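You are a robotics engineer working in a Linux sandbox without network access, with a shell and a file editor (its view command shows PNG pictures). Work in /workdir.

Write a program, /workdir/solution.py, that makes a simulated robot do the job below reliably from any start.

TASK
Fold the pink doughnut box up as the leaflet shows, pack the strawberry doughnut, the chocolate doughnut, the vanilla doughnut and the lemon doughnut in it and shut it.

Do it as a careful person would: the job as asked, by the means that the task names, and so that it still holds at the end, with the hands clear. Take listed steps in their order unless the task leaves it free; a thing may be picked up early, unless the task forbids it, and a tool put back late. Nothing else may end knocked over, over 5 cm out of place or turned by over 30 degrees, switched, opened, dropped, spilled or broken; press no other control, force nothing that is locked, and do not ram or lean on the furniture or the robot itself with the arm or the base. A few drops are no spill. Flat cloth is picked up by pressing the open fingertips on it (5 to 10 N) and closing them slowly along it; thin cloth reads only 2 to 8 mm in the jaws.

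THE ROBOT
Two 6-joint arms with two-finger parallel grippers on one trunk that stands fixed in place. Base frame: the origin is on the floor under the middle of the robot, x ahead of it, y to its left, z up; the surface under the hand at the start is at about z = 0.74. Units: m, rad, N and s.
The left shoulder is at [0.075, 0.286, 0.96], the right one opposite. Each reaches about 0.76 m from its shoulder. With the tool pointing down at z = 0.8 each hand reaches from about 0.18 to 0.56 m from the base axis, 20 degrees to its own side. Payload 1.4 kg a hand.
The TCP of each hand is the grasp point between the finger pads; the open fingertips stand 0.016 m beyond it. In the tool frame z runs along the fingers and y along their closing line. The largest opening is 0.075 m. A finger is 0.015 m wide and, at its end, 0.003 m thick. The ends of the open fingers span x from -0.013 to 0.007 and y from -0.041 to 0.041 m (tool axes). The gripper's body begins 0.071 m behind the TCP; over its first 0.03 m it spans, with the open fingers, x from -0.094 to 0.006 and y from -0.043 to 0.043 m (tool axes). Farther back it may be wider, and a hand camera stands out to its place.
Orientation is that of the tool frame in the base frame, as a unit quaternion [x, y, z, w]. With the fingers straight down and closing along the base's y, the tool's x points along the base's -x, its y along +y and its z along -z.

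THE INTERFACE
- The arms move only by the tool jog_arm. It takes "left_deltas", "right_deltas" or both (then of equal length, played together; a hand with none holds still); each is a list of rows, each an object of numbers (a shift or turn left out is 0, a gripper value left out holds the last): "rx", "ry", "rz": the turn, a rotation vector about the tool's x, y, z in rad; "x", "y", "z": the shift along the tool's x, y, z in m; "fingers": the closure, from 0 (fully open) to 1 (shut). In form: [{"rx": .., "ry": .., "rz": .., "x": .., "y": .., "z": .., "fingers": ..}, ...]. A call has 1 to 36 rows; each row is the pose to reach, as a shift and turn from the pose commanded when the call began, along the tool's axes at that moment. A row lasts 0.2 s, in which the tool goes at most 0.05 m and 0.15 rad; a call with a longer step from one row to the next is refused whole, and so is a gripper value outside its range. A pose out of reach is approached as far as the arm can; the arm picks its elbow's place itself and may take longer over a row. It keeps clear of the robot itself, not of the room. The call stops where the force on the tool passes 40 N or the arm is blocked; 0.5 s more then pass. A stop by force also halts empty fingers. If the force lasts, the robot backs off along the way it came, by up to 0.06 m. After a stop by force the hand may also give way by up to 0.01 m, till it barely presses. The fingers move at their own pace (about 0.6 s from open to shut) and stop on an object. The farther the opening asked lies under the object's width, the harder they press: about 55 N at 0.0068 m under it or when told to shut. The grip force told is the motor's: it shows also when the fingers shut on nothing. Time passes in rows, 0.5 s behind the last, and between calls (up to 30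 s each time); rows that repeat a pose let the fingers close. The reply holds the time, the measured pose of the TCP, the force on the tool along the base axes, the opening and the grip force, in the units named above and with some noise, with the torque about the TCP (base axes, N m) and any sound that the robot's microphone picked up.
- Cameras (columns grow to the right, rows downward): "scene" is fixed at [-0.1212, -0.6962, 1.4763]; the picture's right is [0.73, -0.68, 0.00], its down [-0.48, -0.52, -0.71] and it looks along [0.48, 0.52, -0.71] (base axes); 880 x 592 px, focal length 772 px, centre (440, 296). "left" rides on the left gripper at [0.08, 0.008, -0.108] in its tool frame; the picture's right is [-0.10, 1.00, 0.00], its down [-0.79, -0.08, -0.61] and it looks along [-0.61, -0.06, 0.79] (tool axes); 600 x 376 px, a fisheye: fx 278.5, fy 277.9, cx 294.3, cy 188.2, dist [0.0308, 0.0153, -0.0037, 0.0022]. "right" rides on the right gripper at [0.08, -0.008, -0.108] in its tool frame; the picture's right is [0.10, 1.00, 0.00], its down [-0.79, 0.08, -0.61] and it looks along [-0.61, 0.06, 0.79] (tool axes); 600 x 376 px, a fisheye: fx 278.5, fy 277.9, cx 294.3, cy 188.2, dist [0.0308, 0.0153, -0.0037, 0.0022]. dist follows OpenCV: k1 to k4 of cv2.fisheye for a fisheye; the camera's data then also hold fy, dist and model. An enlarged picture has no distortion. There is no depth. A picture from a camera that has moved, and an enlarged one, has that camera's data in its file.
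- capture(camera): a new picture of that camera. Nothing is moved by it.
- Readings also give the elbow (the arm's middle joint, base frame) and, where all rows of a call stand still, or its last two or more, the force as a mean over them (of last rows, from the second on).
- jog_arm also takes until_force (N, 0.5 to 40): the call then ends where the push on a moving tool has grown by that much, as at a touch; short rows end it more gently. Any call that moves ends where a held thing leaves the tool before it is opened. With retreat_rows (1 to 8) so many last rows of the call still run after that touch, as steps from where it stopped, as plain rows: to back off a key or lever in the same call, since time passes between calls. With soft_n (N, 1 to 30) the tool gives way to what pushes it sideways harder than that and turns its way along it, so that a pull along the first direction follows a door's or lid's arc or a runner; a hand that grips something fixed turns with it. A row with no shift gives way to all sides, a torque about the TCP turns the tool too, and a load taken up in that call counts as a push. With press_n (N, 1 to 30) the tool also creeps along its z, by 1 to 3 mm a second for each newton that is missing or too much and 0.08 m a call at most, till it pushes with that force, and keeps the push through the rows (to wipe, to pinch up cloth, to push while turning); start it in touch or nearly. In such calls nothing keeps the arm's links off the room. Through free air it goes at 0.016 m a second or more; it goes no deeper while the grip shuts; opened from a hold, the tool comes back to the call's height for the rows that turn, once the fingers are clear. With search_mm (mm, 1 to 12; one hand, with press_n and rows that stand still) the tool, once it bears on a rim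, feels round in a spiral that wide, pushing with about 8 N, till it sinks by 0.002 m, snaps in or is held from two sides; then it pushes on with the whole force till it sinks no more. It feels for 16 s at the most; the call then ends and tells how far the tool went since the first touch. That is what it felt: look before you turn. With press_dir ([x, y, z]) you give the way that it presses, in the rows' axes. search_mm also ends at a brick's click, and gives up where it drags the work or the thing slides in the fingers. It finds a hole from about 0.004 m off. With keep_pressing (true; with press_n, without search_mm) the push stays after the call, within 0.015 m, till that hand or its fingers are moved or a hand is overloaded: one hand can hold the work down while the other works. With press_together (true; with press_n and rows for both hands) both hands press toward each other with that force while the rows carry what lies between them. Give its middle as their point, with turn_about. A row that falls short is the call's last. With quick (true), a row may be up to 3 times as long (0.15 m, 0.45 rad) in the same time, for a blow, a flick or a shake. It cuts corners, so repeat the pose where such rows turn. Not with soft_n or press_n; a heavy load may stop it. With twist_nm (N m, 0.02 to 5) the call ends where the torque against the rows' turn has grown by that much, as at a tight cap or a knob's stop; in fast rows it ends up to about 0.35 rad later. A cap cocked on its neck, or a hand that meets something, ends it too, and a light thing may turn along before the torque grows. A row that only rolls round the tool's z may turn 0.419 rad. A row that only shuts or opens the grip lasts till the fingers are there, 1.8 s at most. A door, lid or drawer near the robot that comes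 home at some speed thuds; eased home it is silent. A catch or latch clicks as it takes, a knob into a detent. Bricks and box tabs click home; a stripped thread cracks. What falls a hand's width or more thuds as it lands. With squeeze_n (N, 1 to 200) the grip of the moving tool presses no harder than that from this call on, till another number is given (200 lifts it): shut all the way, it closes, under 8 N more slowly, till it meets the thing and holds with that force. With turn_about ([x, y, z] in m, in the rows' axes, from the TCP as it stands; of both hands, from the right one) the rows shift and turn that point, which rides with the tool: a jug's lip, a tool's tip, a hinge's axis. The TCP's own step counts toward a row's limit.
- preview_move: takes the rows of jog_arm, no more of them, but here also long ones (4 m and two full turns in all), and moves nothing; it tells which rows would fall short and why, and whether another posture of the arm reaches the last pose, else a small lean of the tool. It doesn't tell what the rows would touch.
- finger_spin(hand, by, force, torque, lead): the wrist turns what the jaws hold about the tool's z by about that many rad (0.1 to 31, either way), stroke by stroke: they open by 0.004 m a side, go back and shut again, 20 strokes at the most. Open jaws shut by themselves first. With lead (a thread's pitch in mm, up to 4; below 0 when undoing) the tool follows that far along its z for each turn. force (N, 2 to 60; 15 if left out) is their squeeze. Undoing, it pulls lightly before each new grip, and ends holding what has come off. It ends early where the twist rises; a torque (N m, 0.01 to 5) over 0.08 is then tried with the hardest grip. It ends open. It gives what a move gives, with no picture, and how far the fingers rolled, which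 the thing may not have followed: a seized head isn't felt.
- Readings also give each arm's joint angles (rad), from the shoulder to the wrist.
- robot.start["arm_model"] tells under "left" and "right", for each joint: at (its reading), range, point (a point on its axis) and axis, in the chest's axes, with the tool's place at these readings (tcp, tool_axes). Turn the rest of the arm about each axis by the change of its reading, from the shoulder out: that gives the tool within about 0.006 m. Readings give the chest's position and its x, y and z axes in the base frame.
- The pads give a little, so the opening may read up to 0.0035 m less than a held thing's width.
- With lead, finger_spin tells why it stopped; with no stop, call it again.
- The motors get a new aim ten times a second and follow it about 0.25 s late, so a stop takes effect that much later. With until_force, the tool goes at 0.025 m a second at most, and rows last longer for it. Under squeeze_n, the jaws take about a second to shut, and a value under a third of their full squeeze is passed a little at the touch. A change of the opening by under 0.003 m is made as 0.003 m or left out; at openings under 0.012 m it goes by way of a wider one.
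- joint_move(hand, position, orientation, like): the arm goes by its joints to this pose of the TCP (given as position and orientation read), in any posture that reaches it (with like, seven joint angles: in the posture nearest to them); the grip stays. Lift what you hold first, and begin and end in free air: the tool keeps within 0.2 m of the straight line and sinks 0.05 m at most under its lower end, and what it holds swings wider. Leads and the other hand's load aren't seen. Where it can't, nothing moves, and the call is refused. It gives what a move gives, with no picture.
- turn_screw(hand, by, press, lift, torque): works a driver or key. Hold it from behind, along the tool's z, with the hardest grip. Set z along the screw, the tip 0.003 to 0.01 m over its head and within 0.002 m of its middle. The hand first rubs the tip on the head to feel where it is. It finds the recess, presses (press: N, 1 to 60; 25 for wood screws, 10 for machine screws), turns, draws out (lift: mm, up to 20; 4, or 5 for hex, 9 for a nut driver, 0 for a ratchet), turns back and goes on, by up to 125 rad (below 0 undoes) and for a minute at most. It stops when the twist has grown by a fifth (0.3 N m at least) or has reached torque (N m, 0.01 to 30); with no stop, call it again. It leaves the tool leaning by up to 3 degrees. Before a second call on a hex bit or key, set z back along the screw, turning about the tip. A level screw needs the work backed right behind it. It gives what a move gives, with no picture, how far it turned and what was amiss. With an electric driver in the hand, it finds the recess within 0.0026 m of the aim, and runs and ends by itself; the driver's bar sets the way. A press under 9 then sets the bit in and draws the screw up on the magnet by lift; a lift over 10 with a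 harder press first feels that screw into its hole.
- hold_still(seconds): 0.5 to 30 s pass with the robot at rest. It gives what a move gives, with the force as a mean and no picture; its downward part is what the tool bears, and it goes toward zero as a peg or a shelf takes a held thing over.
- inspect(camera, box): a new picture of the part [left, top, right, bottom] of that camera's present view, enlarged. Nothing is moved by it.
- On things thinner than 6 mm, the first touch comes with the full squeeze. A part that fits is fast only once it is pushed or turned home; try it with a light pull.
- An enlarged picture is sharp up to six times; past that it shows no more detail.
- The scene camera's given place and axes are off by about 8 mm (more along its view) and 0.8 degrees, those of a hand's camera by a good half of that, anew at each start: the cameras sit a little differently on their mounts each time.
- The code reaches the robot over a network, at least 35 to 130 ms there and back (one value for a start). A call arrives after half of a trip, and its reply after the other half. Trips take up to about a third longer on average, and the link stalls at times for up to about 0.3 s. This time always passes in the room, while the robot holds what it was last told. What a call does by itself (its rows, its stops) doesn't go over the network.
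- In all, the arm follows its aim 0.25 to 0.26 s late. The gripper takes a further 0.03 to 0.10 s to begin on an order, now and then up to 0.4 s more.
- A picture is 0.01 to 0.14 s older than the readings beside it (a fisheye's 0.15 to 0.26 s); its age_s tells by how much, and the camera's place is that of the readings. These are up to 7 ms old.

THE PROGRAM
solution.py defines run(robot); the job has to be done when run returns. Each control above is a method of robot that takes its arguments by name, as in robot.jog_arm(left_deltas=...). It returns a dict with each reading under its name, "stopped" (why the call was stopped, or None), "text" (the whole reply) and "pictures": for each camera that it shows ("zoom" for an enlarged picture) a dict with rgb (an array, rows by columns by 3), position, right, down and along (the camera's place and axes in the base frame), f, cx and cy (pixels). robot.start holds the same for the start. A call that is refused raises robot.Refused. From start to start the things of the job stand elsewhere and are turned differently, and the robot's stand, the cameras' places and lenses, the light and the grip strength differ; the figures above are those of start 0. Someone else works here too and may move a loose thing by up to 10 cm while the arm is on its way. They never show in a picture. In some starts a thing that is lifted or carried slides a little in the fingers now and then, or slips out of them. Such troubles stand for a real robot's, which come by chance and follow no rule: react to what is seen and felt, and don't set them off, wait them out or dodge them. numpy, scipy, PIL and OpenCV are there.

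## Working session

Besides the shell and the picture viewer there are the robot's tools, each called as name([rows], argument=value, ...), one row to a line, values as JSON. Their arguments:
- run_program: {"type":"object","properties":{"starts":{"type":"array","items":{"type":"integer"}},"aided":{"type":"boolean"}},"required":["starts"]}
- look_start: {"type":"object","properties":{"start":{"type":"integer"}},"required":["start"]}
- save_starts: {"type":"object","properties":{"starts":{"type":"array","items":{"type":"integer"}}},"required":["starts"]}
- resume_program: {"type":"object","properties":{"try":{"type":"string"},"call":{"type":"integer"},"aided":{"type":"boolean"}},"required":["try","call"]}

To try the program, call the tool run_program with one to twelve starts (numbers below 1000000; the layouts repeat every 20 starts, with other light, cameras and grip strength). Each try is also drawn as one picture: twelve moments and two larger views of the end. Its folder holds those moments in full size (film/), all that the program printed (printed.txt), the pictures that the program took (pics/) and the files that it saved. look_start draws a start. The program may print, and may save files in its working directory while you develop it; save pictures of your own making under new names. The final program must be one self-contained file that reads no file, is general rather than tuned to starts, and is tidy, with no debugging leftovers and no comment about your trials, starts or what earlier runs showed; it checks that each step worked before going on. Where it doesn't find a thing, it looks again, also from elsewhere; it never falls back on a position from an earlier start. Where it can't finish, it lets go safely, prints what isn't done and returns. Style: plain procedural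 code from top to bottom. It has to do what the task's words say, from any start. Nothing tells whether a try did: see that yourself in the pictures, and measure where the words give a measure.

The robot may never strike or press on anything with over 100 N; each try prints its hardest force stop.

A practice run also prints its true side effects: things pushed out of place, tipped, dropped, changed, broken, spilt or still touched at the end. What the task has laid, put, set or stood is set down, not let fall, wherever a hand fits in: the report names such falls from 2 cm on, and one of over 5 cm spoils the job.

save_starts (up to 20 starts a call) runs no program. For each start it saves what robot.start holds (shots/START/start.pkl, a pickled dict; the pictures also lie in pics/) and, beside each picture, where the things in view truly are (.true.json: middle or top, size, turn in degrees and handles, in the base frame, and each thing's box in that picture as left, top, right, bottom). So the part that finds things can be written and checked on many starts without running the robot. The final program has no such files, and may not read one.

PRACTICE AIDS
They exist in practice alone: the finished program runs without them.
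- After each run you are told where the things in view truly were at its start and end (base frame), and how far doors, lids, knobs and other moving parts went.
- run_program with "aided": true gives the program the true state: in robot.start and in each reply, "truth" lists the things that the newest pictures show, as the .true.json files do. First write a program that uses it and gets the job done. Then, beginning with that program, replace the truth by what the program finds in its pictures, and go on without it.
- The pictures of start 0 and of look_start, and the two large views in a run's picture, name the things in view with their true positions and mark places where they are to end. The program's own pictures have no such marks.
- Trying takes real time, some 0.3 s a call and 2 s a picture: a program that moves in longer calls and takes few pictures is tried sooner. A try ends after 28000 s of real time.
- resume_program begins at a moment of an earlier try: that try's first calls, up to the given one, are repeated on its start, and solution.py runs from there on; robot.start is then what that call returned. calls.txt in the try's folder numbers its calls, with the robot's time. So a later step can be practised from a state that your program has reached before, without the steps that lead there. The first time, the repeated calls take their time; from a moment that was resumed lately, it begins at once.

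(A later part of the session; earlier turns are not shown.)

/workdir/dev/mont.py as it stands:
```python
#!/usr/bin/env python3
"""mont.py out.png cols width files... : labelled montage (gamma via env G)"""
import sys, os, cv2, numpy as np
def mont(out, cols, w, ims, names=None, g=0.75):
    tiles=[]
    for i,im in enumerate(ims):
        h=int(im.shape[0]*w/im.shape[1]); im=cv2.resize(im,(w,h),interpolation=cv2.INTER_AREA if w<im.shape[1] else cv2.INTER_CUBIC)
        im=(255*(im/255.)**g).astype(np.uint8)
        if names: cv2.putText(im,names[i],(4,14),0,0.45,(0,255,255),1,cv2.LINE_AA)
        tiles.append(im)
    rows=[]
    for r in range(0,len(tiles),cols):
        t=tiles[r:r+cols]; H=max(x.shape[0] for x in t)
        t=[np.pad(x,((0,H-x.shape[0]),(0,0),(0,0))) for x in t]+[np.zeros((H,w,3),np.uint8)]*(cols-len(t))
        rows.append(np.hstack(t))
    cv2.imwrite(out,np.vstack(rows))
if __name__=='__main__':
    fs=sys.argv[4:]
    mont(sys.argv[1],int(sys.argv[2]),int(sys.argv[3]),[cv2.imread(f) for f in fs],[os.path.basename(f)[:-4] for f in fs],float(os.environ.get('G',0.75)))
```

run_program(starts=[165,121,123,127,132], aided=false)

```text
start 165: the program ran to its end; ended at 937 s after 480 calls; force stops 0; side effects: none; picture: runs/102_start165/film.png
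truly, at the start (base frame, m): pink doughnut box middle [0.382, -0.197, 0.741], turned 158.0 degrees; strawberry doughnut middle [0.313, 0.171, 0.755], turned -163.0 degrees; pink doughnut box inside top [0.382, -0.199, 0.743], turned 158.0 degrees; chocolate doughnut middle [0.339, 0.089, 0.755], turned -93.0 degrees; vanilla doughnut middle [0.395, 0.196, 0.754], turned -22.0 degrees; lemon doughnut middle [0.42, 0.115, 0.755], turned 47.0 degrees; pink doughnut box right side middle [0.275, -0.153, 0.741], turned to 0.0 degrees (shut 90.0, open 0.0); doughnut tray middle [0.367, 0.143, 0.745], turned -73.0 degrees; pink doughnut box right front ear middle [0.322, -0.04, 0.741], turned to -0.0 degrees (shut 90.0, open 0.0); pink doughnut box front wall middle [0.428, -0.085, 0.741], turned to -0.0 degrees (shut 90.0, open 0.0); pink doughnut box wall top middle [0.438, -0.06, 0.741], turned to 0.0 degrees (shut 90.0, open 0.0); pink doughnut box inner wall middle [0.449, -0.035, 0.741], turned to 0.0 degrees (shut 90.0, open 0.0); pink doughnut box right back ear middle [0.23, -0.264, 0.741], turned to 0.0 degrees (shut 90.0, open 0.0); pink doughnut box back wall middle [0.336, -0.309, 0.741], turned to 0.0 degrees (shut 90.0, open 0.0); pink doughnut box left side middle [0.489, -0.241, 0.741], turned to 0.0 degrees (shut 90.0, open 0.0); pink doughnut box left front ear middle [0.536, -0.127, 0.741], turned to -0.0 degrees (shut 90.0, open 0.0)
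truly, at the end (base frame, m): pink doughnut box middle [0.35, -0.093, 0.741], turned -180.0 degrees; pink doughnut box inside top [0.35, -0.095, 0.743], turned -180.0 degrees; doughnut tray middle [0.367, 0.143, 0.745], turned -73.0 degrees; pink doughnut box wall top middle [0.349, 0.0, 0.79], turned to 83.8 degrees (shut 90.0, open 0.0); pink doughnut box front wall middle [0.349, 0.004, 0.766], turned to 89.4 degrees (shut 90.0, open 0.0); pink doughnut box inner wall middle [0.349, -0.003, 0.767], turned to 95.2 degrees (shut 90.0, open 0.0); pink doughnut box right front ear middle [0.286, 0.0, 0.766], turned to 89.6 degrees (shut 90.0, open 0.0); pink doughnut box lid flap middle [0.349, -0.008, 0.767], turned to 86.3 degrees (shut 90.0, open 0.0); pink doughnut box back wall middle [0.35, -0.191, 0.766], turned to 87.4 degrees (shut 90.0, open 0.0); pink doughnut box right back ear middle [0.286, -0.187, 0.766], turned to 89.4 degrees (shut 90.0, open 0.0); pink doughnut box lid middle [0.35, -0.1, 0.788], turned to 93.4 degrees (shut 90.0, open 0.0); pink doughnut box right side middle [0.258, -0.094, 0.766], turned to 89.5 degrees (shut 90.0, open 0.0); pink doughnut box right lid wing middle [0.262, -0.098, 0.769], turned to 88.8 degrees (shut 90.0, open 0.0); pink doughnut box left side middle [0.441, -0.092, 0.766], turned to 89.5 degrees (shut 90.0, open 0.0)
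truly, parts that move: pink doughnut box right side turns from 90 (shut) to 0 (open) degrees: 0 at the start, 0 to 135.9 on the way, 89.5 at the end; pink doughnut box right front ear turns from 90 (shut) to 0 (open) degrees: -0 at the start, -2.1 to 153.7 on the way, 89.6 at the end; pink doughnut box front wall turns from 90 (shut) to 0 (open) degrees: -0 at the start, -1.7 to 91.6 on the way, 89.4 at the end; pink doughnut box wall top turns from 90 (shut) to 0 (open) degrees: 0 at the start, -0.5 to 89.4 on the way, 83.8 at the end; pink doughnut box inner wall turns from 90 (shut) to 0 (open) degrees: 0 at the start, 0 to 123.1 on the way, 95.2 at the end; pink doughnut box right back ear turns from 90 (shut) to 0 (open) degrees: 0 at the start, -2.2 to 153.9 on the way, 89.4 at the end; pink doughnut box back wall turns from 90 (shut) to 0 (open) degrees: 0 at the start, -0.8 to 90.5 on the way, 87.4 at the end; pink doughnut box left side turns from 90 (shut) to 0 (open) degrees: 0 at the start, 0 to 142 on the way, 89.5 at the end
Move cut short at 466 s: left hand out of reach, approached as far as the arm can: row 1 (row 1: the arm can't take that pose from this posture; short by 0.0 m and 0.052 rad)

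start 121: the program ran to its end; ended at 1282 s after 624 calls; force stops 0; side effects: doughnut tray was pushed out of place; picture: runs/102_start121/film.png
truly, at the start (base frame, m): pink doughnut box middle [0.357, -0.261, 0.741], turned -177.0 degrees; strawberry doughnut middle [0.368, 0.134, 0.755], turned -179.0 degrees; pink doughnut box inside top [0.357, -0.263, 0.743], turned -177.0 degrees; chocolate doughnut middle [0.37, 0.049, 0.755], turned -109.0 degrees; vanilla doughnut middle [0.454, 0.137, 0.754], turned -39.0 degrees; lemon doughnut middle [0.456, 0.051, 0.755], turned 31.0 degrees; pink doughnut box front wall middle [0.35, -0.14, 0.741], turned to -0.0 degrees (shut 90.0, open 0.0); pink doughnut box wall top middle [0.349, -0.113, 0.741], turned to 0.0 degrees (shut 90.0, open 0.0); pink doughnut box inner wall middle [0.347, -0.086, 0.741], turned to 0.0 degrees (shut 90.0, open 0.0); pink doughnut box right front ear middle [0.235, -0.145, 0.741], turned to -0.0 degrees (shut 90.0, open 0.0); pink doughnut box right side middle [0.242, -0.268, 0.741], turned to 0.0 degrees (shut 90.0, open 0.0); pink doughnut box left front ear middle [0.465, -0.132, 0.741], turned to -0.0 degrees (shut 90.0, open 0.0); pink doughnut box left side middle [0.473, -0.254, 0.741], turned to 0.0 degrees (shut 90.0, open 0.0); doughnut tray middle [0.412, 0.093, 0.745], turned -89.0 degrees; pink doughnut box back wall middle [0.365, -0.381, 0.741], turned to 0.0 degrees (shut 90.0, open 0.0); pink doughnut box right back ear middle [0.249, -0.388, 0.741], turned to 0.0 degrees (shut 90.0, open 0.0)
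truly, at the end (base frame, m): pink doughnut box middle [0.39, 0.193, 0.741], turned 174.0 degrees; strawberry doughnut middle [0.345, 0.16, 0.754], turned 80.0 degrees; pink doughnut box inside top [0.39, 0.192, 0.743], turned 174.0 degrees; chocolate doughnut middle [0.353, 0.233, 0.754], turned -77.0 degrees; vanilla doughnut middle [0.423, 0.148, 0.753], turned -71.0 degrees; lemon doughnut middle [0.433, 0.228, 0.754], turned -11.0 degrees; pink doughnut box lid flap middle [0.378, 0.078, 0.965], turned to 79.8 degrees (shut 90.0, open 0.0); pink doughnut box right lid wing middle [0.291, 0.09, 0.873], turned to 89.0 degrees (shut 90.0, open 0.0); pink doughnut box wall top middle [0.4, 0.286, 0.79], turned to 77.2 degrees (shut 90.0, open 0.0); pink doughnut box lid middle [0.376, 0.062, 0.869], turned to 38.8 degrees (shut 90.0, open 0.0); pink doughnut box right front ear middle [0.338, 0.293, 0.766], turned to 89.6 degrees (shut 90.0, open 0.0); pink doughnut box right side middle [0.299, 0.203, 0.766], turned to 88.7 degrees (shut 90.0, open 0.0); pink doughnut box inner wall middle [0.4, 0.283, 0.767], turned to 101.8 degrees (shut 90.0, open 0.0); pink doughnut box front wall middle [0.401, 0.29, 0.766], turned to 89.6 degrees (shut 90.0, open 0.0); pink doughnut box left lid wing middle [0.47, 0.07, 0.873], turned to 72.6 degrees (shut 90.0, open 0.0); pink doughnut box left front ear middle [0.463, 0.279, 0.766], turned to 89.9 degrees (shut 90.0, open 0.0)
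truly, parts that move: pink doughnut box front wall turns from 90 (shut) to 0 (open) degrees: -0 at the start, -1.1 to 91.4 on the way, 89.6 at the end; pink doughnut box wall top turns from 90 (shut) to 0 (open) degrees: 0 at the start, -0.5 to 80.5 on the way, 77.2 at the end; pink doughnut box inner wall turns from 90 (shut) to 0 (open) degrees: 0 at the start, 0 to 125 on the way, 101.8 at the end; pink doughnut box right front ear turns from 90 (shut) to 0 (open) degrees: -0 at the start, -8.7 to 153.5 on the way, 89.6 at the end; pink doughnut box right side turns from 90 (shut) to 0 (open) degrees: 0 at the start, 0 to 140.2 on the way, 88.7 at the end; pink doughnut box left front ear turns from 90 (shut) to 0 (open) degrees: -0 at the start, -14 to 154.1 on the way, 89.9 at the end; pink doughnut box left side turns from 90 (shut) to 0 (open) degrees: 0 at the start, 0 to 142.7 on the way, 88.5 at the end; pink doughnut box back wall turns from 90 (shut) to 0 (open) degrees: 0 at the start, -1.6 to 90.7 on the way, 90.5 at the end
Move cut short at 77 s: right hand out of reach, approached as far as the arm can: row 3 (row 3: the arm would meet the robot's body; short by 0.009 m and 0.07 rad)
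Move cut short at 83 s: right hand out of reach, approached as far as the arm can: row 3 (row 3: the arm would meet the robot's body; short by 0.01 m and 0.07 rad)
Move cut short at 88 s: right hand out of reach, approached as far as the arm can: row 3 (row 3: the arm would meet the robot's body; short by 0.009 m and 0.07 rad)
Move cut short at 94 s: right hand out of reach, approached as far as the arm can: row 3 (row 3: the arm would meet the robot's body; short by 0.01 m and 0.07 rad)
Move cut short at 100 s: right hand out of reach, approached as far as the arm can: row 3 (row 3: the arm would meet the robot's body; short by 0.01 m and 0.07 rad)
Move cut short at 106 s: right hand out of reach, approached as far as the arm can: row 3 (row 3: the arm would meet the robot's body; short by 0.01 m and 0.07 rad)
Move cut short at 504 s: left hand out of reach, approached as far as the arm can: row 1 (row 1: the arm can't take that pose from this posture; short by 0.0 m and 0.052 rad)
Not done: shut the lid

start 123: the program ran to its end; ended at 1026 s after 517 calls; force stops 0; side effects: none; picture: runs/102_start123/film.png
truly, at the start (base frame, m): pink doughnut box middle [0.372, -0.25, 0.741], turned 176.0 degrees; strawberry doughnut middle [0.36, 0.137, 0.755], turned -177.0 degrees; pink doughnut box inside top [0.371, -0.251, 0.743], turned 176.0 degrees; chocolate doughnut middle [0.364, 0.052, 0.755], turned -107.0 degrees; vanilla doughnut middle [0.446, 0.141, 0.754], turned -37.0 degrees; lemon doughnut middle [0.45, 0.056, 0.755], turned 33.0 degrees; pink doughnut box front wall middle [0.379, -0.129, 0.741], turned to -0.0 degrees (shut 90.0, open 0.0); pink doughnut box wall top middle [0.381, -0.102, 0.741], turned to 0.0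 degrees (shut 90.0, open 0.0); doughnut tray middle [0.405, 0.097, 0.745], turned -87.0 degrees; pink doughnut box inner wall middle [0.383, -0.075, 0.741], turned to 0.0 degrees (shut 90.0, open 0.0); pink doughnut box right front ear middle [0.264, -0.12, 0.741], turned to -0.0 degrees (shut 90.0, open 0.0); pink doughnut box right side middle [0.256, -0.242, 0.741], turned to 0.0 degrees (shut 90.0, open 0.0); pink doughnut box left front ear middle [0.495, -0.135, 0.741], turned to -0.0 degrees (shut 90.0, open 0.0); pink doughnut box left side middle [0.487, -0.257, 0.741], turned to 0.0 degrees (shut 90.0, open 0.0); pink doughnut box back wall middle [0.364, -0.37, 0.741], turned to 0.0 degrees (shut 90.0, open 0.0); pink doughnut box right back ear middle [0.248, -0.362, 0.741], turned to 0.0 degrees (shut 90.0, open 0.0)
truly, at the end (base frame, m): pink doughnut box middle [0.353, -0.118, 0.741], turned -180.0 degrees; pink doughnut box inside top [0.353, -0.12, 0.743], turned -180.0 degrees; doughnut tray middle [0.405, 0.097, 0.745], turned -87.0 degrees; pink doughnut box wall top middle [0.353, -0.024, 0.79], turned to 74.8 degrees (shut 90.0, open 0.0); pink doughnut box back wall middle [0.353, -0.216, 0.766], turned to 87.4 degrees (shut 90.0, open 0.0); pink doughnut box right back ear middle [0.289, -0.211, 0.766], turned to 89.4 degrees (shut 90.0, open 0.0); pink doughnut box front wall middle [0.353, -0.021, 0.766], turned to 89.6 degrees (shut 90.0, open 0.0); pink doughnut box inner wall middle [0.353, -0.028, 0.768], turned to 104.0 degrees (shut 90.0, open 0.0); pink doughnut box right front ear middle [0.29, -0.025, 0.766], turned to 89.6 degrees (shut 90.0, open 0.0); pink doughnut box lid flap middle [0.353, -0.033, 0.767], turned to 86.4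 degrees (shut 90.0, open 0.0); pink doughnut box left front ear middle [0.415, -0.024, 0.766], turned to 89.6 degrees (shut 90.0, open 0.0); pink doughnut box lid middle [0.353, -0.125, 0.788], turned to 93.4 degrees (shut 90.0, open 0.0); pink doughnut box right lid wing middle [0.266, -0.122, 0.769], turned to 88.9 degrees (shut 90.0, open 0.0); pink doughnut box right side middle [0.261, -0.118, 0.766], turned to 89.4 degrees (shut 90.0, open 0.0); pink doughnut box left side middle [0.445, -0.118, 0.766], turned to 89.4 degrees (shut 90.0, open 0.0)
truly, parts that move: pink doughnut box front wall turns from 90 (shut) to 0 (open) degrees: -0 at the start, -1.1 to 91.4 on the way, 89.6 at the end; pink doughnut box wall top turns from 90 (shut) to 0 (open) degrees: 0 at the start, -0.7 to 81.1 on the way, 74.8 at the end; pink doughnut box inner wall turns from 90 (shut) to 0 (open) degrees: 0 at the start, 0 to 123.1 on the way, 104 at the end; pink doughnut box right front ear turns from 90 (shut) to 0 (open) degrees: -0 at the start, -0 to 153.9 on the way, 89.6 at the end; pink doughnut box right side turns from 90 (shut) to 0 (open) degrees: 0 at the start, 0 to 133.9 on the way, 89.4 at the end; pink doughnut box left front ear turns from 90 (shut) to 0 (open) degrees: -0 at the start, -14 to 153.2 on the way, 89.6 at the end; pink doughnut box left side turns from 90 (shut) to 0 (open) degrees: 0 at the start, 0 to 142.7 on the way, 89.4 at the end; pink doughnut box back wall turns from 90 (shut) to 0 (open) degrees: 0 at the start, -0.7 to 90.5 on the way, 87.4 at the end

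start 127: the program ran to its end; ended at 1014 s after 516 calls; force stops 0; side effects: none; picture: runs/102_start127/film.png
truly, at the start (base frame, m): pink doughnut box middle [0.421, -0.231, 0.741], turned 174.0 degrees; strawberry doughnut middle [0.356, 0.126, 0.755], turned -173.0 degrees; pink doughnut box inside top [0.42, -0.233, 0.743], turned 174.0 degrees; chocolate doughnut middle [0.366, 0.042, 0.755], turned -103.0 degrees; vanilla doughnut middle [0.441, 0.137, 0.754], turned -33.0 degrees; lemon doughnut middle [0.451, 0.053, 0.755], turned 37.0 degrees; doughnut tray middle [0.404, 0.09, 0.745], turned -83.0 degrees; pink doughnut box right front ear middle [0.318, -0.098, 0.741], turned to -0.0 degrees (shut 90.0, open 0.0); pink doughnut box right side middle [0.306, -0.219, 0.741], turned to 0.0 degrees (shut 90.0, open 0.0); pink doughnut box front wall middle [0.433, -0.111, 0.741], turned to -0.0 degrees (shut 90.0, open 0.0); pink doughnut box wall top middle [0.436, -0.084, 0.741], turned to 0.0 degrees (shut 90.0, open 0.0); pink doughnut box inner wall middle [0.438, -0.057, 0.741], turned to 0.0 degrees (shut 90.0, open 0.0); pink doughnut box right back ear middle [0.294, -0.339, 0.741], turned to 0.0 degrees (shut 90.0, open 0.0); pink doughnut box back wall middle [0.408, -0.351, 0.741], turned to 0.0 degrees (shut 90.0, open 0.0); pink doughnut box left front ear middle [0.548, -0.121, 0.741], turned to -0.0 degrees (shut 90.0, open 0.0); pink doughnut box left side middle [0.536, -0.243, 0.741], turned to 0.0 degrees (shut 90.0, open 0.0)
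truly, at the end (base frame, m): pink doughnut box middle [0.352, -0.124, 0.741], turned -180.0 degrees; pink doughnut box inside top [0.352, -0.125, 0.743], turned -180.0 degrees; doughnut tray middle [0.406, 0.097, 0.745], turned -85.0 degrees; pink doughnut box back wall middle [0.353, -0.221, 0.766], turned to 87.7 degrees (shut 90.0, open 0.0); pink doughnut box wall top middle [0.351, -0.03, 0.79], turned to 78.5 degrees (shut 90.0, open 0.0); pink doughnut box right back ear middle [0.288, -0.217, 0.766], turned to 89.5 degrees (shut 90.0, open 0.0); pink doughnut box front wall middle [0.351, -0.027, 0.766], turned to 89.5 degrees (shut 90.0, open 0.0); pink doughnut box inner wall middle [0.351, -0.034, 0.767], turned to 100.4 degrees (shut 90.0, open 0.0); pink doughnut box right front ear middle [0.289, -0.031, 0.766], turned to 89.6 degrees (shut 90.0, open 0.0); pink doughnut box left front ear middle [0.414, -0.03, 0.766], turned to 89.6 degrees (shut 90.0, open 0.0); pink doughnut box lid middle [0.352, -0.13, 0.787], turned to 93.7 degrees (shut 90.0, open 0.0); pink doughnut box right lid wing middle [0.265, -0.128, 0.768], turned to 89.1 degrees (shut 90.0, open 0.0); pink doughnut box right side middle [0.26, -0.124, 0.766], turned to 89.4 degrees (shut 90.0, open 0.0); pink doughnut box left side middle [0.444, -0.123, 0.766], turned to 89.4 degrees (shut 90.0, open 0.0)
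truly, parts that move: pink doughnut box right front ear turns from 90 (shut) to 0 (open) degrees: -0 at the start, -0.1 to 153.3 on the way, 89.6 at the end; pink doughnut box right side turns from 90 (shut) to 0 (open) degrees: 0 at the start, 0 to 134.1 on the way, 89.4 at the end; pink doughnut box front wall turns from 90 (shut) to 0 (open) degrees: -0 at the start, -0.7 to 91 on the way, 89.5 at the end; pink doughnut box wall top turns from 90 (shut) to 0 (open) degrees: 0 at the start, -0.6 to 84.4 on the way, 78.5 at the end; pink doughnut box inner wall turns from 90 (shut) to 0 (open) degrees: 0 at the start, 0 to 123.4 on the way, 100.4 at the end; pink doughnut box right back ear turns from 90 (shut) to 0 (open) degrees: 0 at the start, -0.5 to 153.4 on the way, 89.5 at the end; pink doughnut box back wall turns from 90 (shut) to 0 (open) degrees: 0 at the start, -0.8 to 90.5 on the way, 87.7 at the end; pink doughnut box left front ear turns from 90 (shut) to 0 (open) degrees: -0 at the start, -12.5 to 152.8 on the way, 89.6 at the end

start 132: the program ran to its end; ended at 1331 s after 716 calls; force stops 0; side effects: strawberry doughnut was let fall 5 cm into its place; picture: runs/102_start132/film.png
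truly, at the start (base frame, m): pink doughnut box middle [0.474, -0.212, 0.741], turned 177.0 degrees; strawberry doughnut middle [0.415, 0.211, 0.755], turned 173.0 degrees; pink doughnut box inside top [0.474, -0.214, 0.743], turned 177.0 degrees; chocolate doughnut middle [0.404, 0.126, 0.755], turned -117.0 degrees; vanilla doughnut middle [0.5, 0.2, 0.754], turned -47.0 degrees; lemon doughnut middle [0.489, 0.116, 0.755], turned 23.0 degrees; pink doughnut box right side middle [0.359, -0.205, 0.741], turned to 0.0 degrees (shut 90.0, open 0.0); pink doughnut box right front ear middle [0.366, -0.083, 0.741], turned to -0.0 degrees (shut 90.0, open 0.0); pink doughnut box right back ear middle [0.352, -0.325, 0.741], turned to 0.0 degrees (shut 90.0, open 0.0); pink doughnut box front wall middle [0.481, -0.092, 0.741], turned to -0.0 degrees (shut 90.0, open 0.0); pink doughnut box wall top middle [0.483, -0.065, 0.741], turned to 0.0 degrees (shut 90.0, open 0.0); pink doughnut box inner wall middle [0.485, -0.038, 0.741], turned to 0.0 degrees (shut 90.0, open 0.0); pink doughnut box back wall middle [0.467, -0.333, 0.741], turned to 0.0 degrees (shut 90.0, open 0.0); doughnut tray middle [0.452, 0.163, 0.745], turned -97.0 degrees; pink doughnut box left side middle [0.59, -0.219, 0.741], turned to 0.0 degrees (shut 90.0, open 0.0); pink doughnut box left front ear middle [0.597, -0.097, 0.741], turned to -0.0 degrees (shut 90.0, open 0.0)
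truly, at the end (base frame, m): pink doughnut box middle [0.353, -0.105, 0.741], turned -179.0 degrees; strawberry doughnut middle [0.312, -0.15, 0.754], turned -98.0 degrees; pink doughnut box inside top [0.353, -0.107, 0.743], turned -179.0 degrees; chocolate doughnut middle [0.399, -0.076, 0.754], turned -105.0 degrees; vanilla doughnut middle [0.397, -0.177, 0.765], turned -59.0 degrees; lemon doughnut middle [0.407, -0.15, 0.754], turned -24.0 degrees; pink doughnut box lid flap middle [0.355, -0.278, 0.956], turned to 72.7 degrees (shut 90.0, open 0.0); pink doughnut box lid middle [0.355, -0.267, 0.858], turned to 36.0 degrees (shut 90.0, open 0.0); pink doughnut box right lid wing middle [0.268, -0.252, 0.866], turned to 90.1 degrees (shut 90.0, open 0.0); pink doughnut box left lid wing middle [0.442, -0.249, 0.866], turned to 88.5 degrees (shut 90.0, open 0.0); doughnut tray middle [0.452, 0.163, 0.745], turned -97.0 degrees; pink doughnut box wall top middle [0.351, -0.011, 0.79], turned to 78.7 degrees (shut 90.0, open 0.0); pink doughnut box front wall middle [0.351, -0.008, 0.766], turned to 89.5 degrees (shut 90.0, open 0.0); pink doughnut box inner wall middle [0.351, -0.015, 0.767], turned to 100.3 degrees (shut 90.0, open 0.0); pink doughnut box right front ear middle [0.289, -0.012, 0.766], turned to 89.6 degrees (shut 90.0, open 0.0); pink doughnut box back wall middle [0.354, -0.221, 0.756], turned to 36.6 degrees (shut 90.0, open 0.0)
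truly, parts that move: pink doughnut box right side turns from 90 (shut) to 0 (open) degrees: 0 at the start, 0 to 135.8 on the way, 88.8 at the end; pink doughnut box right front ear turns from 90 (shut) to 0 (open) degrees: -0 at the start, -1.9 to 153.8 on the way, 89.6 at the end; pink doughnut box right back ear turns from 90 (shut) to 0 (open) degrees: 0 at the start, -2 to 153.6 on the way, 89 at the end; pink doughnut box front wall turns from 90 (shut) to 0 (open) degrees: -0 at the start, -0.9 to 91 on the way, 89.5 at the end; pink doughnut box wall top turns from 90 (shut) to 0 (open) degrees: 0 at the start, -0.4 to 82.5 on the way, 78.7 at the end; pink doughnut box inner wall turns from 90 (shut) to 0 (open) degrees: 0 at the start, 0 to 124 on the way, 100.3 at the end; pink doughnut box back wall turns from 90 (shut) to 0 (open) degrees: 0 at the start, -1.5 to 90.5 on the way, 36.6 at the end; pink doughnut box left side turns from 90 (shut) to 0 (open) degrees: 0 at the start, 0 to 142.5 on the way, 88.8 at the end
Move cut short at 456 s: left hand out of reach, approached as far as the arm can: row 1 (row 1: the arm can't take that pose from this posture; short by 0.0 m and 0.052 rad)
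Move cut short at 814 s: left hand out of reach, approached as far as the arm can: row 1 (row 1: the arm can't take that pose from this posture; short by 0.0 m and 0.07 rad)
Move cut short at 857 s: stopped in row 5 (left hand): the held thing left the tool; the commanded pose is now the measured one
Not done: pack the doughnuts; shut the lid
```

```bash
cd /workdir; awk '$2>925' runs/102_start121/calls.txt | sed 's/ s / /; s/jog_arm/j/; s/capture/CAP/' | tr '\n' ';' | cut -c1-2400; echo; P=$(ls runs/102_start121/pics/*.png | sort -t/ -k4 -n | tail -24); echo $P | sed 's/runs.102_start121.pics.//g'; python3 dev/mont.py m.png 4 380 $P
```

```text
498 931.9 j;499 932.6 j;500 933.4 j;501 934.2 j;502 934.9 j;503 935.0 CAP;504 949.6 j;505 950.4 j;506 950.4 CAP;507 965.7 j;508 966.5 j;509 967.2 j;510 968.0 j;511 968.8 j;512 969.5 j;513 970.3 j;514 971.0 j;515 975.2 j;516 976.6 j;517 978.0 j;518 978.7 j;519 979.6 j;520 980.3 j;521 981.1 j;522 981.9 j;523 981.9 CAP;524 994.6 CAP;525 1011.0 j;526 1014.6 hold_still;527 1016.6 j;528 1016.6 CAP;529 1020.0 j;530 1023.3 j;531 1023.4 CAP;532 1028.1 CAP;533 1031.3 j;534 1033.3 j;535 1037.7 j;536 1039.5 j;537 1040.2 j;538 1041.0 j;539 1041.7 j;540 1042.5 j;541 1043.2 j;542 1044.0 j;543 1044.8 j;544 1045.5 j;545 1046.3 j;546 1047.1 j;547 1049.5 j;548 1049.5 CAP;549 1054.3 j;550 1055.0 j;551 1055.8 j;552 1056.6 j;553 1057.3 j;554 1057.4 CAP;555 1070.6 j;556 1071.3 j;557 1071.5 CAP;558 1085.1 j;559 1085.8 j;560 1086.6 j;561 1087.3 j;562 1088.1 j;563 1088.8 j;564 1089.6 j;565 1090.4 j;566 1094.6 j;567 1096.1 j;568 1097.5 j;569 1098.2 j;570 1099.0 j;571 1099.8 j;572 1100.6 j;573 1101.5 j;574 1101.5 CAP;575 1115.3 CAP;576 1131.9 j;577 1135.5 hold_still;578 1137.4 j;579 1137.5 CAP;580 1140.5 j;581 1143.7 j;582 1143.8 CAP;583 1143.9 CAP;584 1147.1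 j;585 1149.0 j;586 1153.4 j;587 1155.2 j;588 1155.9 j;589 1156.7 j;590 1157.7 j;591 1158.4 j;592 1159.2 j;593 1159.9 j;594 1160.7 j;595 1161.4 j;596 1162.2 j;597 1163.0 j;598 1165.3 j;599 1165.4 CAP;600 1176.4 j;601 1177.2 j;602 1178.0 j;603 1178.7 j;604 1179.5 j;605 1179.5 CAP;606 1195.7 j;607 1196.4 j;608 1196.5 CAP;609 1212.7 CAP;610 1228.7 CAP;611 1242.5 j;612 1243.3 j;613 1244.1 j;614 1244.8 j;615 1245.6 j;616 1245.7 CAP;617 1262.8 j;618 1266.4 hold_still;619 1268.6 j;620 1268.6 CAP;621 1272.3 j;622 1276.7 j;623 1278.4 j;624 1281.6 j;

535_left.png 552_left.png 558_left.png 561_left.png 579_left.png 580_left.png 585_left.png 588_right.png 589_left.png 605_left.png 611_left.png 615_left.png 632_left.png 633_left.png 638_left.png 641_right.png 642_left.png 658_left.png 664_left.png 668_left.png 669_left.png 670_left.png 676_left.png 681_left.png
```

View /workdir/m.png

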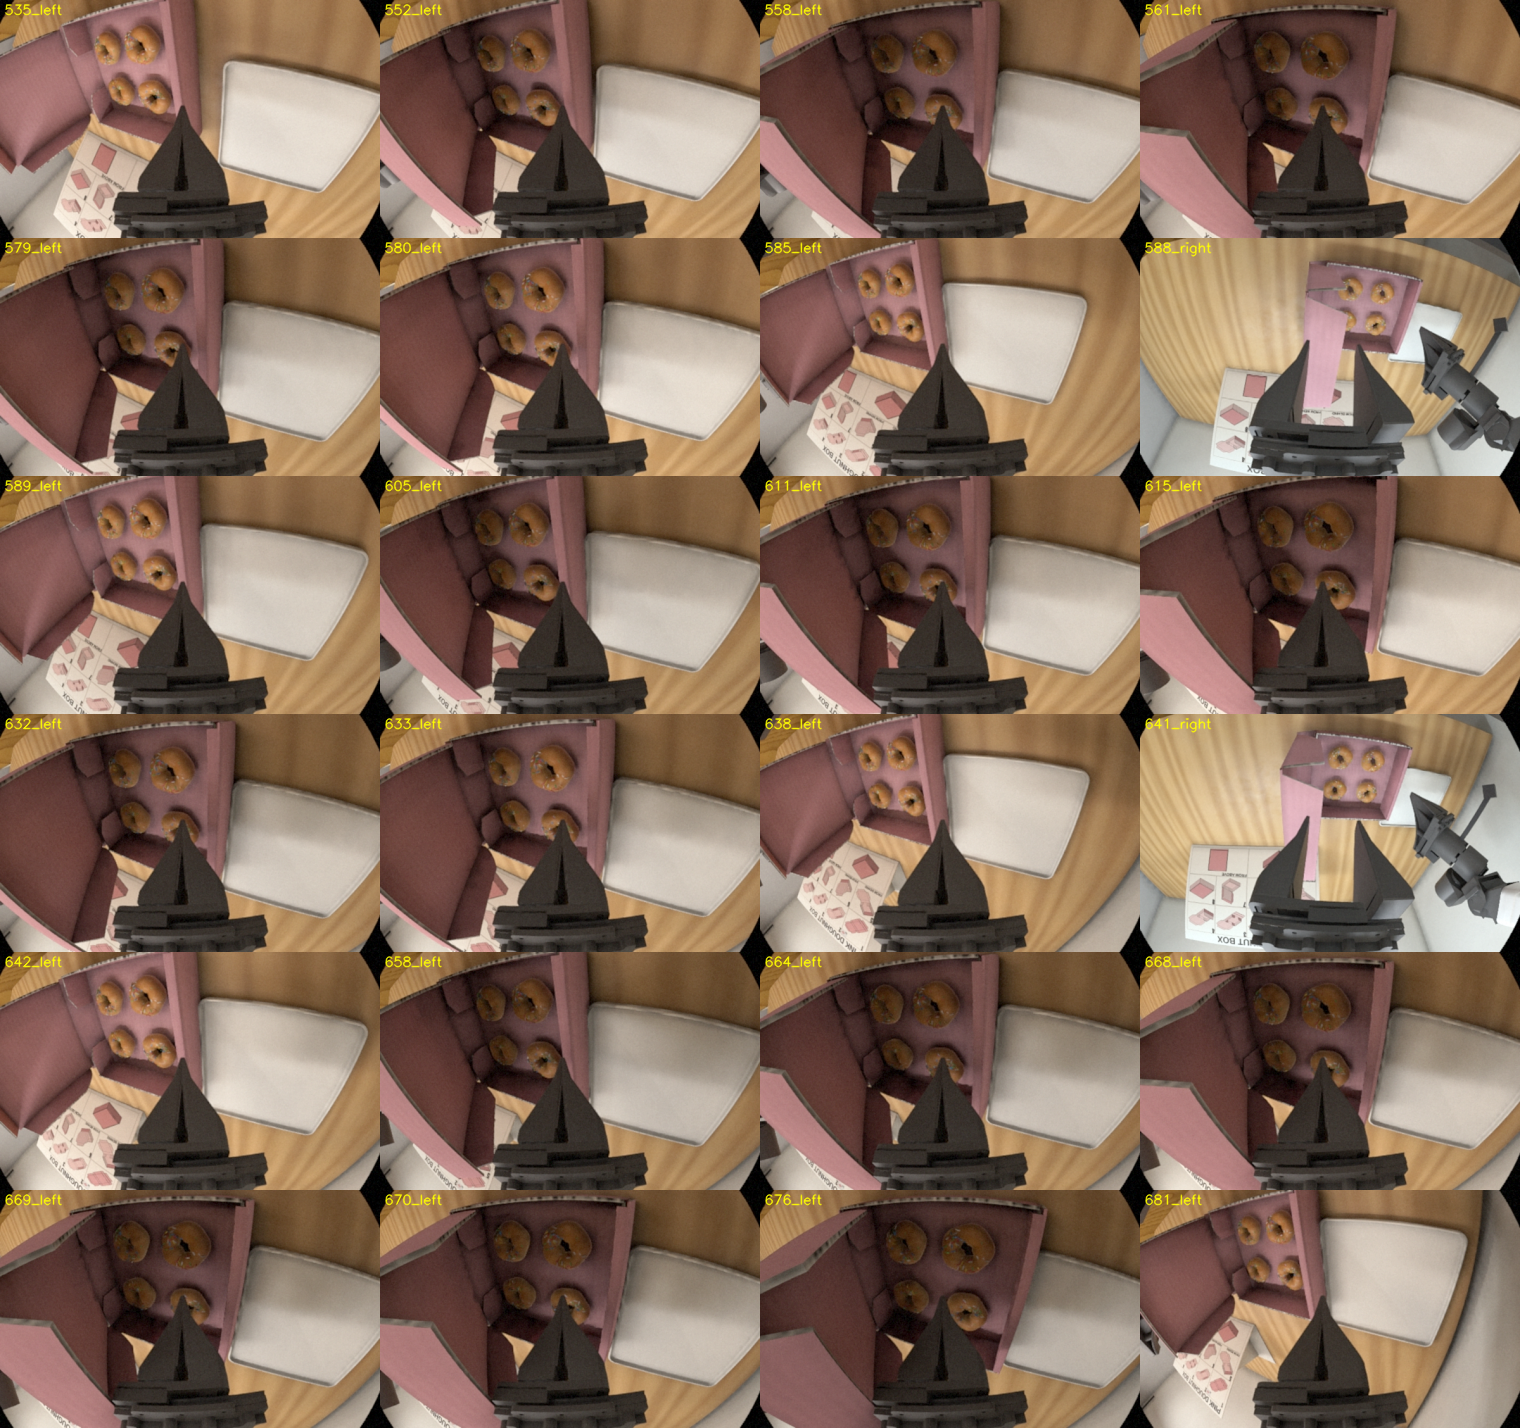

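```bash
cd /workdir && ls runs | tail -8 && cmp solution.py final_next.py && wc -l src/*.py && cat src/k_shut.py
```

```text
099_start145
100_start145
101_start145
102_start121
102_start123
102_start127
102_start132
102_start165
   165 src/a_kin.py
    53 src/b_box.py
   164 src/c_model.py
   310 src/d_see.py
    76 src/d_sweets.py
   257 src/e_move.py
    78 src/e_start.py
   224 src/f_fold.py
    83 src/g_ears.py
   150 src/h_front.py
   260 src/i_lid.py
   196 src/j_pack.py
   139 src/k_shut.py
    34 src/y_run.py
  2189 total


# ---------------------------------------------------------------- shutting the lid

# The angles of the back wall and of the lid while a fingertip brings the lid down, and on till its flap nearly lands.
LID_CLOSING = np.array([(48, 28), (65, 36), (82, 43), (91, 50), (92, 56), (91, 61)], float)
LID_HOVER = np.array([(87, 64), (88, 68), (88, 71), (88, 73), (88, 73)], float)
# The right hand's opening with its rear finger clear of the back wall, and with that finger as a stop for the box.
LID_JAWS, STOP_JAWS = 0.071, 0.059
# The left fingertips' y and z in mm on their way from the table up to the flap.
TO_FLAP = np.array([(104, 0), (112, 8), (122, 30), (122, 52), (117, 62)], float)


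def on_lid(S, back, lid, width=LID_JAWS):
    """The right hand's foremost fingertip on the lid's outer face; the other one hangs behind the back wall."""
    F = panel_frames({"back": np.radians(back), "lid": np.radians(lid)})["lid"]
    point = apply(F, PANELS["lid"]["point"] + (0, -0.055, -CARD))
    fingers = leaning(np.interp(back + lid, (100, 165), (45, 32)), (-0.15, -1))
    return shifted(box_frame(S) @ tool_pose(point, fingers, (-1, 0.15, 0), (0, width / 2, TIP)), S["slip"])


def foremost_tip(S, T):
    return apply(T, (0, S["width"]["right"] / 2, TIP))


def lead_lid(S, stations, most, width=LID_JAWS):
    return lead(S, "right", [on_lid(S, *station, width) for station in stations], width, most)


def at_front(S, y, z, lean=27):
    """The shut left hand before the front wall (in mm)."""
    fingers = leaning(np.interp(z, (30, 55), (38, lean)), (0, 1))
    return box_frame(S) @ tool_pose((0, y / 1000, z / 1000), fingers, (-1, 0, 0))


def press_lid(S, back, lid, *forces):
    """Press on the lid with these forces; tells how high the pressing fingertip then is."""
    follow(S, "right", [on_lid(S, back, lid)] * len(forces), LID_JAWS, [-force * UP for force in forces])
    return foremost_tip(S, true_tool(S, "right"))[2] - TABLE


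def front_picture(S):
    """A picture from before the box; the dark parts of its upper middle are shadows."""
    return {**take(S, "left"), "free of robot": np.s_[:135, 190:500]}


def lower_lid(S):
    """With the left hand as a stop for the box, push the back wall up and the lid most of the way down."""
    if not (travel(S, "left", at_front(S, 116, 75), 0.0) and view_lid(S, "back")):
        return False
    box_may_have_moved(S, 0.003)
    if not look(S, "left", picture=front_picture(S)):
        return False
    S["slip"] = np.zeros(3)
    first = on_lid(S, degrees_of(S, "back") - 12, degrees_of(S, "lid") - 5)
    if not (hold_down(S, "left", at_front(S, *TO_FLAP[0]), 0.0, 15)
            and travel(S, "right", shifted(first, -0.09 * box_frame(S)[:3, 1]), LID_JAWS, height=lid_top(S))
            and glide(S, "right", first, rest=0) and lead_lid(S, halved(LID_CLOSING), 6)):
        return False
    S["x"][BOX_AT:BOX_AT + 2] += 0.006 * box_frame(S)[:2, 1]
    return follow(S, "left", [at_front(S, *station) for station in TO_FLAP], rest=2)


def see_lid(S, back, lid):
    """Measure the held lid, which stands at about these angles, and how far the fingertip has slipped on it."""
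    for name, degrees, doubt in (("back", back, 2), ("lid", lid, 4), ("flap", degrees_of(S, "flap"), 3)):
        expect_crease(S, name, degrees, doubt)
    box_may_have_moved(S, 0.004)
    seen = look(S, "left", "lid", picture=front_picture(S))
    compare(S, 'lid flap back')  #dev
    meant = on_lid(S, degrees_of(S, "back"), degrees_of(S, "lid"), S["width"]["right"])
    most = np.array([0.015, 0.015, 0.007])
    S["slip"] = np.clip(S["slip"] + foremost_tip(S, true_tool(S, "right")) - foremost_tip(S, meant), -most, most)
    print('slip', 1000 * S['slip'])  #dev
    return seen and lid_direction(S) > 130


def tuck_flap(S, depth):
    """Push the flap's edge in over the front wall, the left fingertips going to this y in mm, and let it slide off them
    into the box under the right hand's push; tells if it went in."""
    if not (see_lid(S, 84, 63) and lead_lid(S, LID_HOVER, 7) and see_lid(S, *LID_HOVER[-1])
            and lead_lid(S, LID_HOVER[-2:], 7, STOP_JAWS) and see_lid(S, *LID_HOVER[-1])):
        return False
    glide(S, "left", at_front(S, 108, 60, 34), rest=1)
    lead(S, "left", [at_front(S, y, 59, 34) for y in np.r_[np.linspace(100, depth, 6), depth]], 0.0, most=6)
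    angles(S, 'tucked', SHUT); print(tip(S, 'right', (0, STOP_JAWS / 2, TIP)), tip(S, 'right', (0, -STOP_JAWS / 2, TIP)), S['push']['right'], tip(S, 'left'), S['push']['left']); take(S, 'left'); snap(S, (0, 0, 0.05), 0.15)  #dev
    down, out = np.clip((np.arange(1, 19) - np.c_[[0, 6]]) / np.c_[[6, 12]], 0, 1)
    ways = {"right": [on_lid(S, 88, 73 + 15 * share, STOP_JAWS) for share in down],
            "left": [at_front(S, depth + share * (90 - depth), 59, 34) for share in out]}
    pushes = {"right": S["push"]["right"] - np.outer(7 * down, UP), "left": np.outer(1 - out, S["push"]["left"])}
    play(S, {hand: aims_for(S, hand, ways[hand], pushes[hand]) for hand in HANDS})
    angles(S, 'lowered', SHUT); print(tip(S, 'right', (0, STOP_JAWS / 2, TIP)), tip(S, 'left'))  #dev
    follow(S, "left", [at_front(S, *station) for station in ((102, 62), (117, 62))], rest=2)
    sank = press_lid(S, 89, 91, 9, 11, 11) < 0.0525
    angles(S, 'in %s' % sank, SHUT); print(tip(S, 'right', (0, LID_JAWS / 2, TIP)), tip(S, 'left'))  #dev
    if not sank:
        lead_lid(S, LID_HOVER[::-1], 3)
    return sank


def free_lid_direction(S):
    """Look in which direction the lid points while no hand touches it; 0 if it isn't seen."""
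    for y, z in ((150, 110), (170, 150)):
        travel(S, "left", at_front(S, y, z), 0.0, height=0.08)
        box_may_have_moved(S, 0.006)
        guesses, picture = [], front_picture(S)
        for back, lid in ((88, 92), (86, 82), (80, 65), (65, 58), (52, 52), (45, 35)):
            expect_crease(S, "back", back, 3 if back > 80 else 8)
            expect_crease(S, "lid", lid, 8)
            guesses.append((S["x"].copy(), S["P"].copy()))
        seen = share_found(best_fit(S, "left", picture, guesses)) > 0.55
        compare(S, 'shut? lid flap back')  #dev
        if seen:
            return lid_direction(S)
    return 0


def press_home(S, force):
    """Press the tucked lid down near its front edge; tells whether it then lies level."""
    T = at_front(S, 55, 51)
    if travel(S, "left", at_front(S, 55, 80), 0.0, height=0.08) and glide(S, "left", T, speed=0.03, rest=0):
        follow(S, "left", [T] * 3, pushes=[-share * force * UP for share in (0.4, 0.7, 1.0)], rest=2)
    angles(S, 'home', SHUT); print(tip(S, 'left'))  #dev
    withdraw(S, "left", distance=0.04)
    return free_lid_direction(S) > 177


def shut_lid(S):
    """Shut the lid with its wings and flap inside the box."""
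    for _ in range(3):
        if lower_lid(S) and any(tuck_flap(S, depth) for depth in (65, 58, 52)):
            press_lid(S, 92, 90, 13, 16, 16)
            wait(S, CREASE_TIME)
            angles(S, 'down', SHUT)  #dev
        withdraw(S, "right", distance=0.09)
        wait(S, 3)
        if free_lid_direction(S) > 170:
            return any(press_home(S, force) for force in (3, 6, 9))
    return False
```

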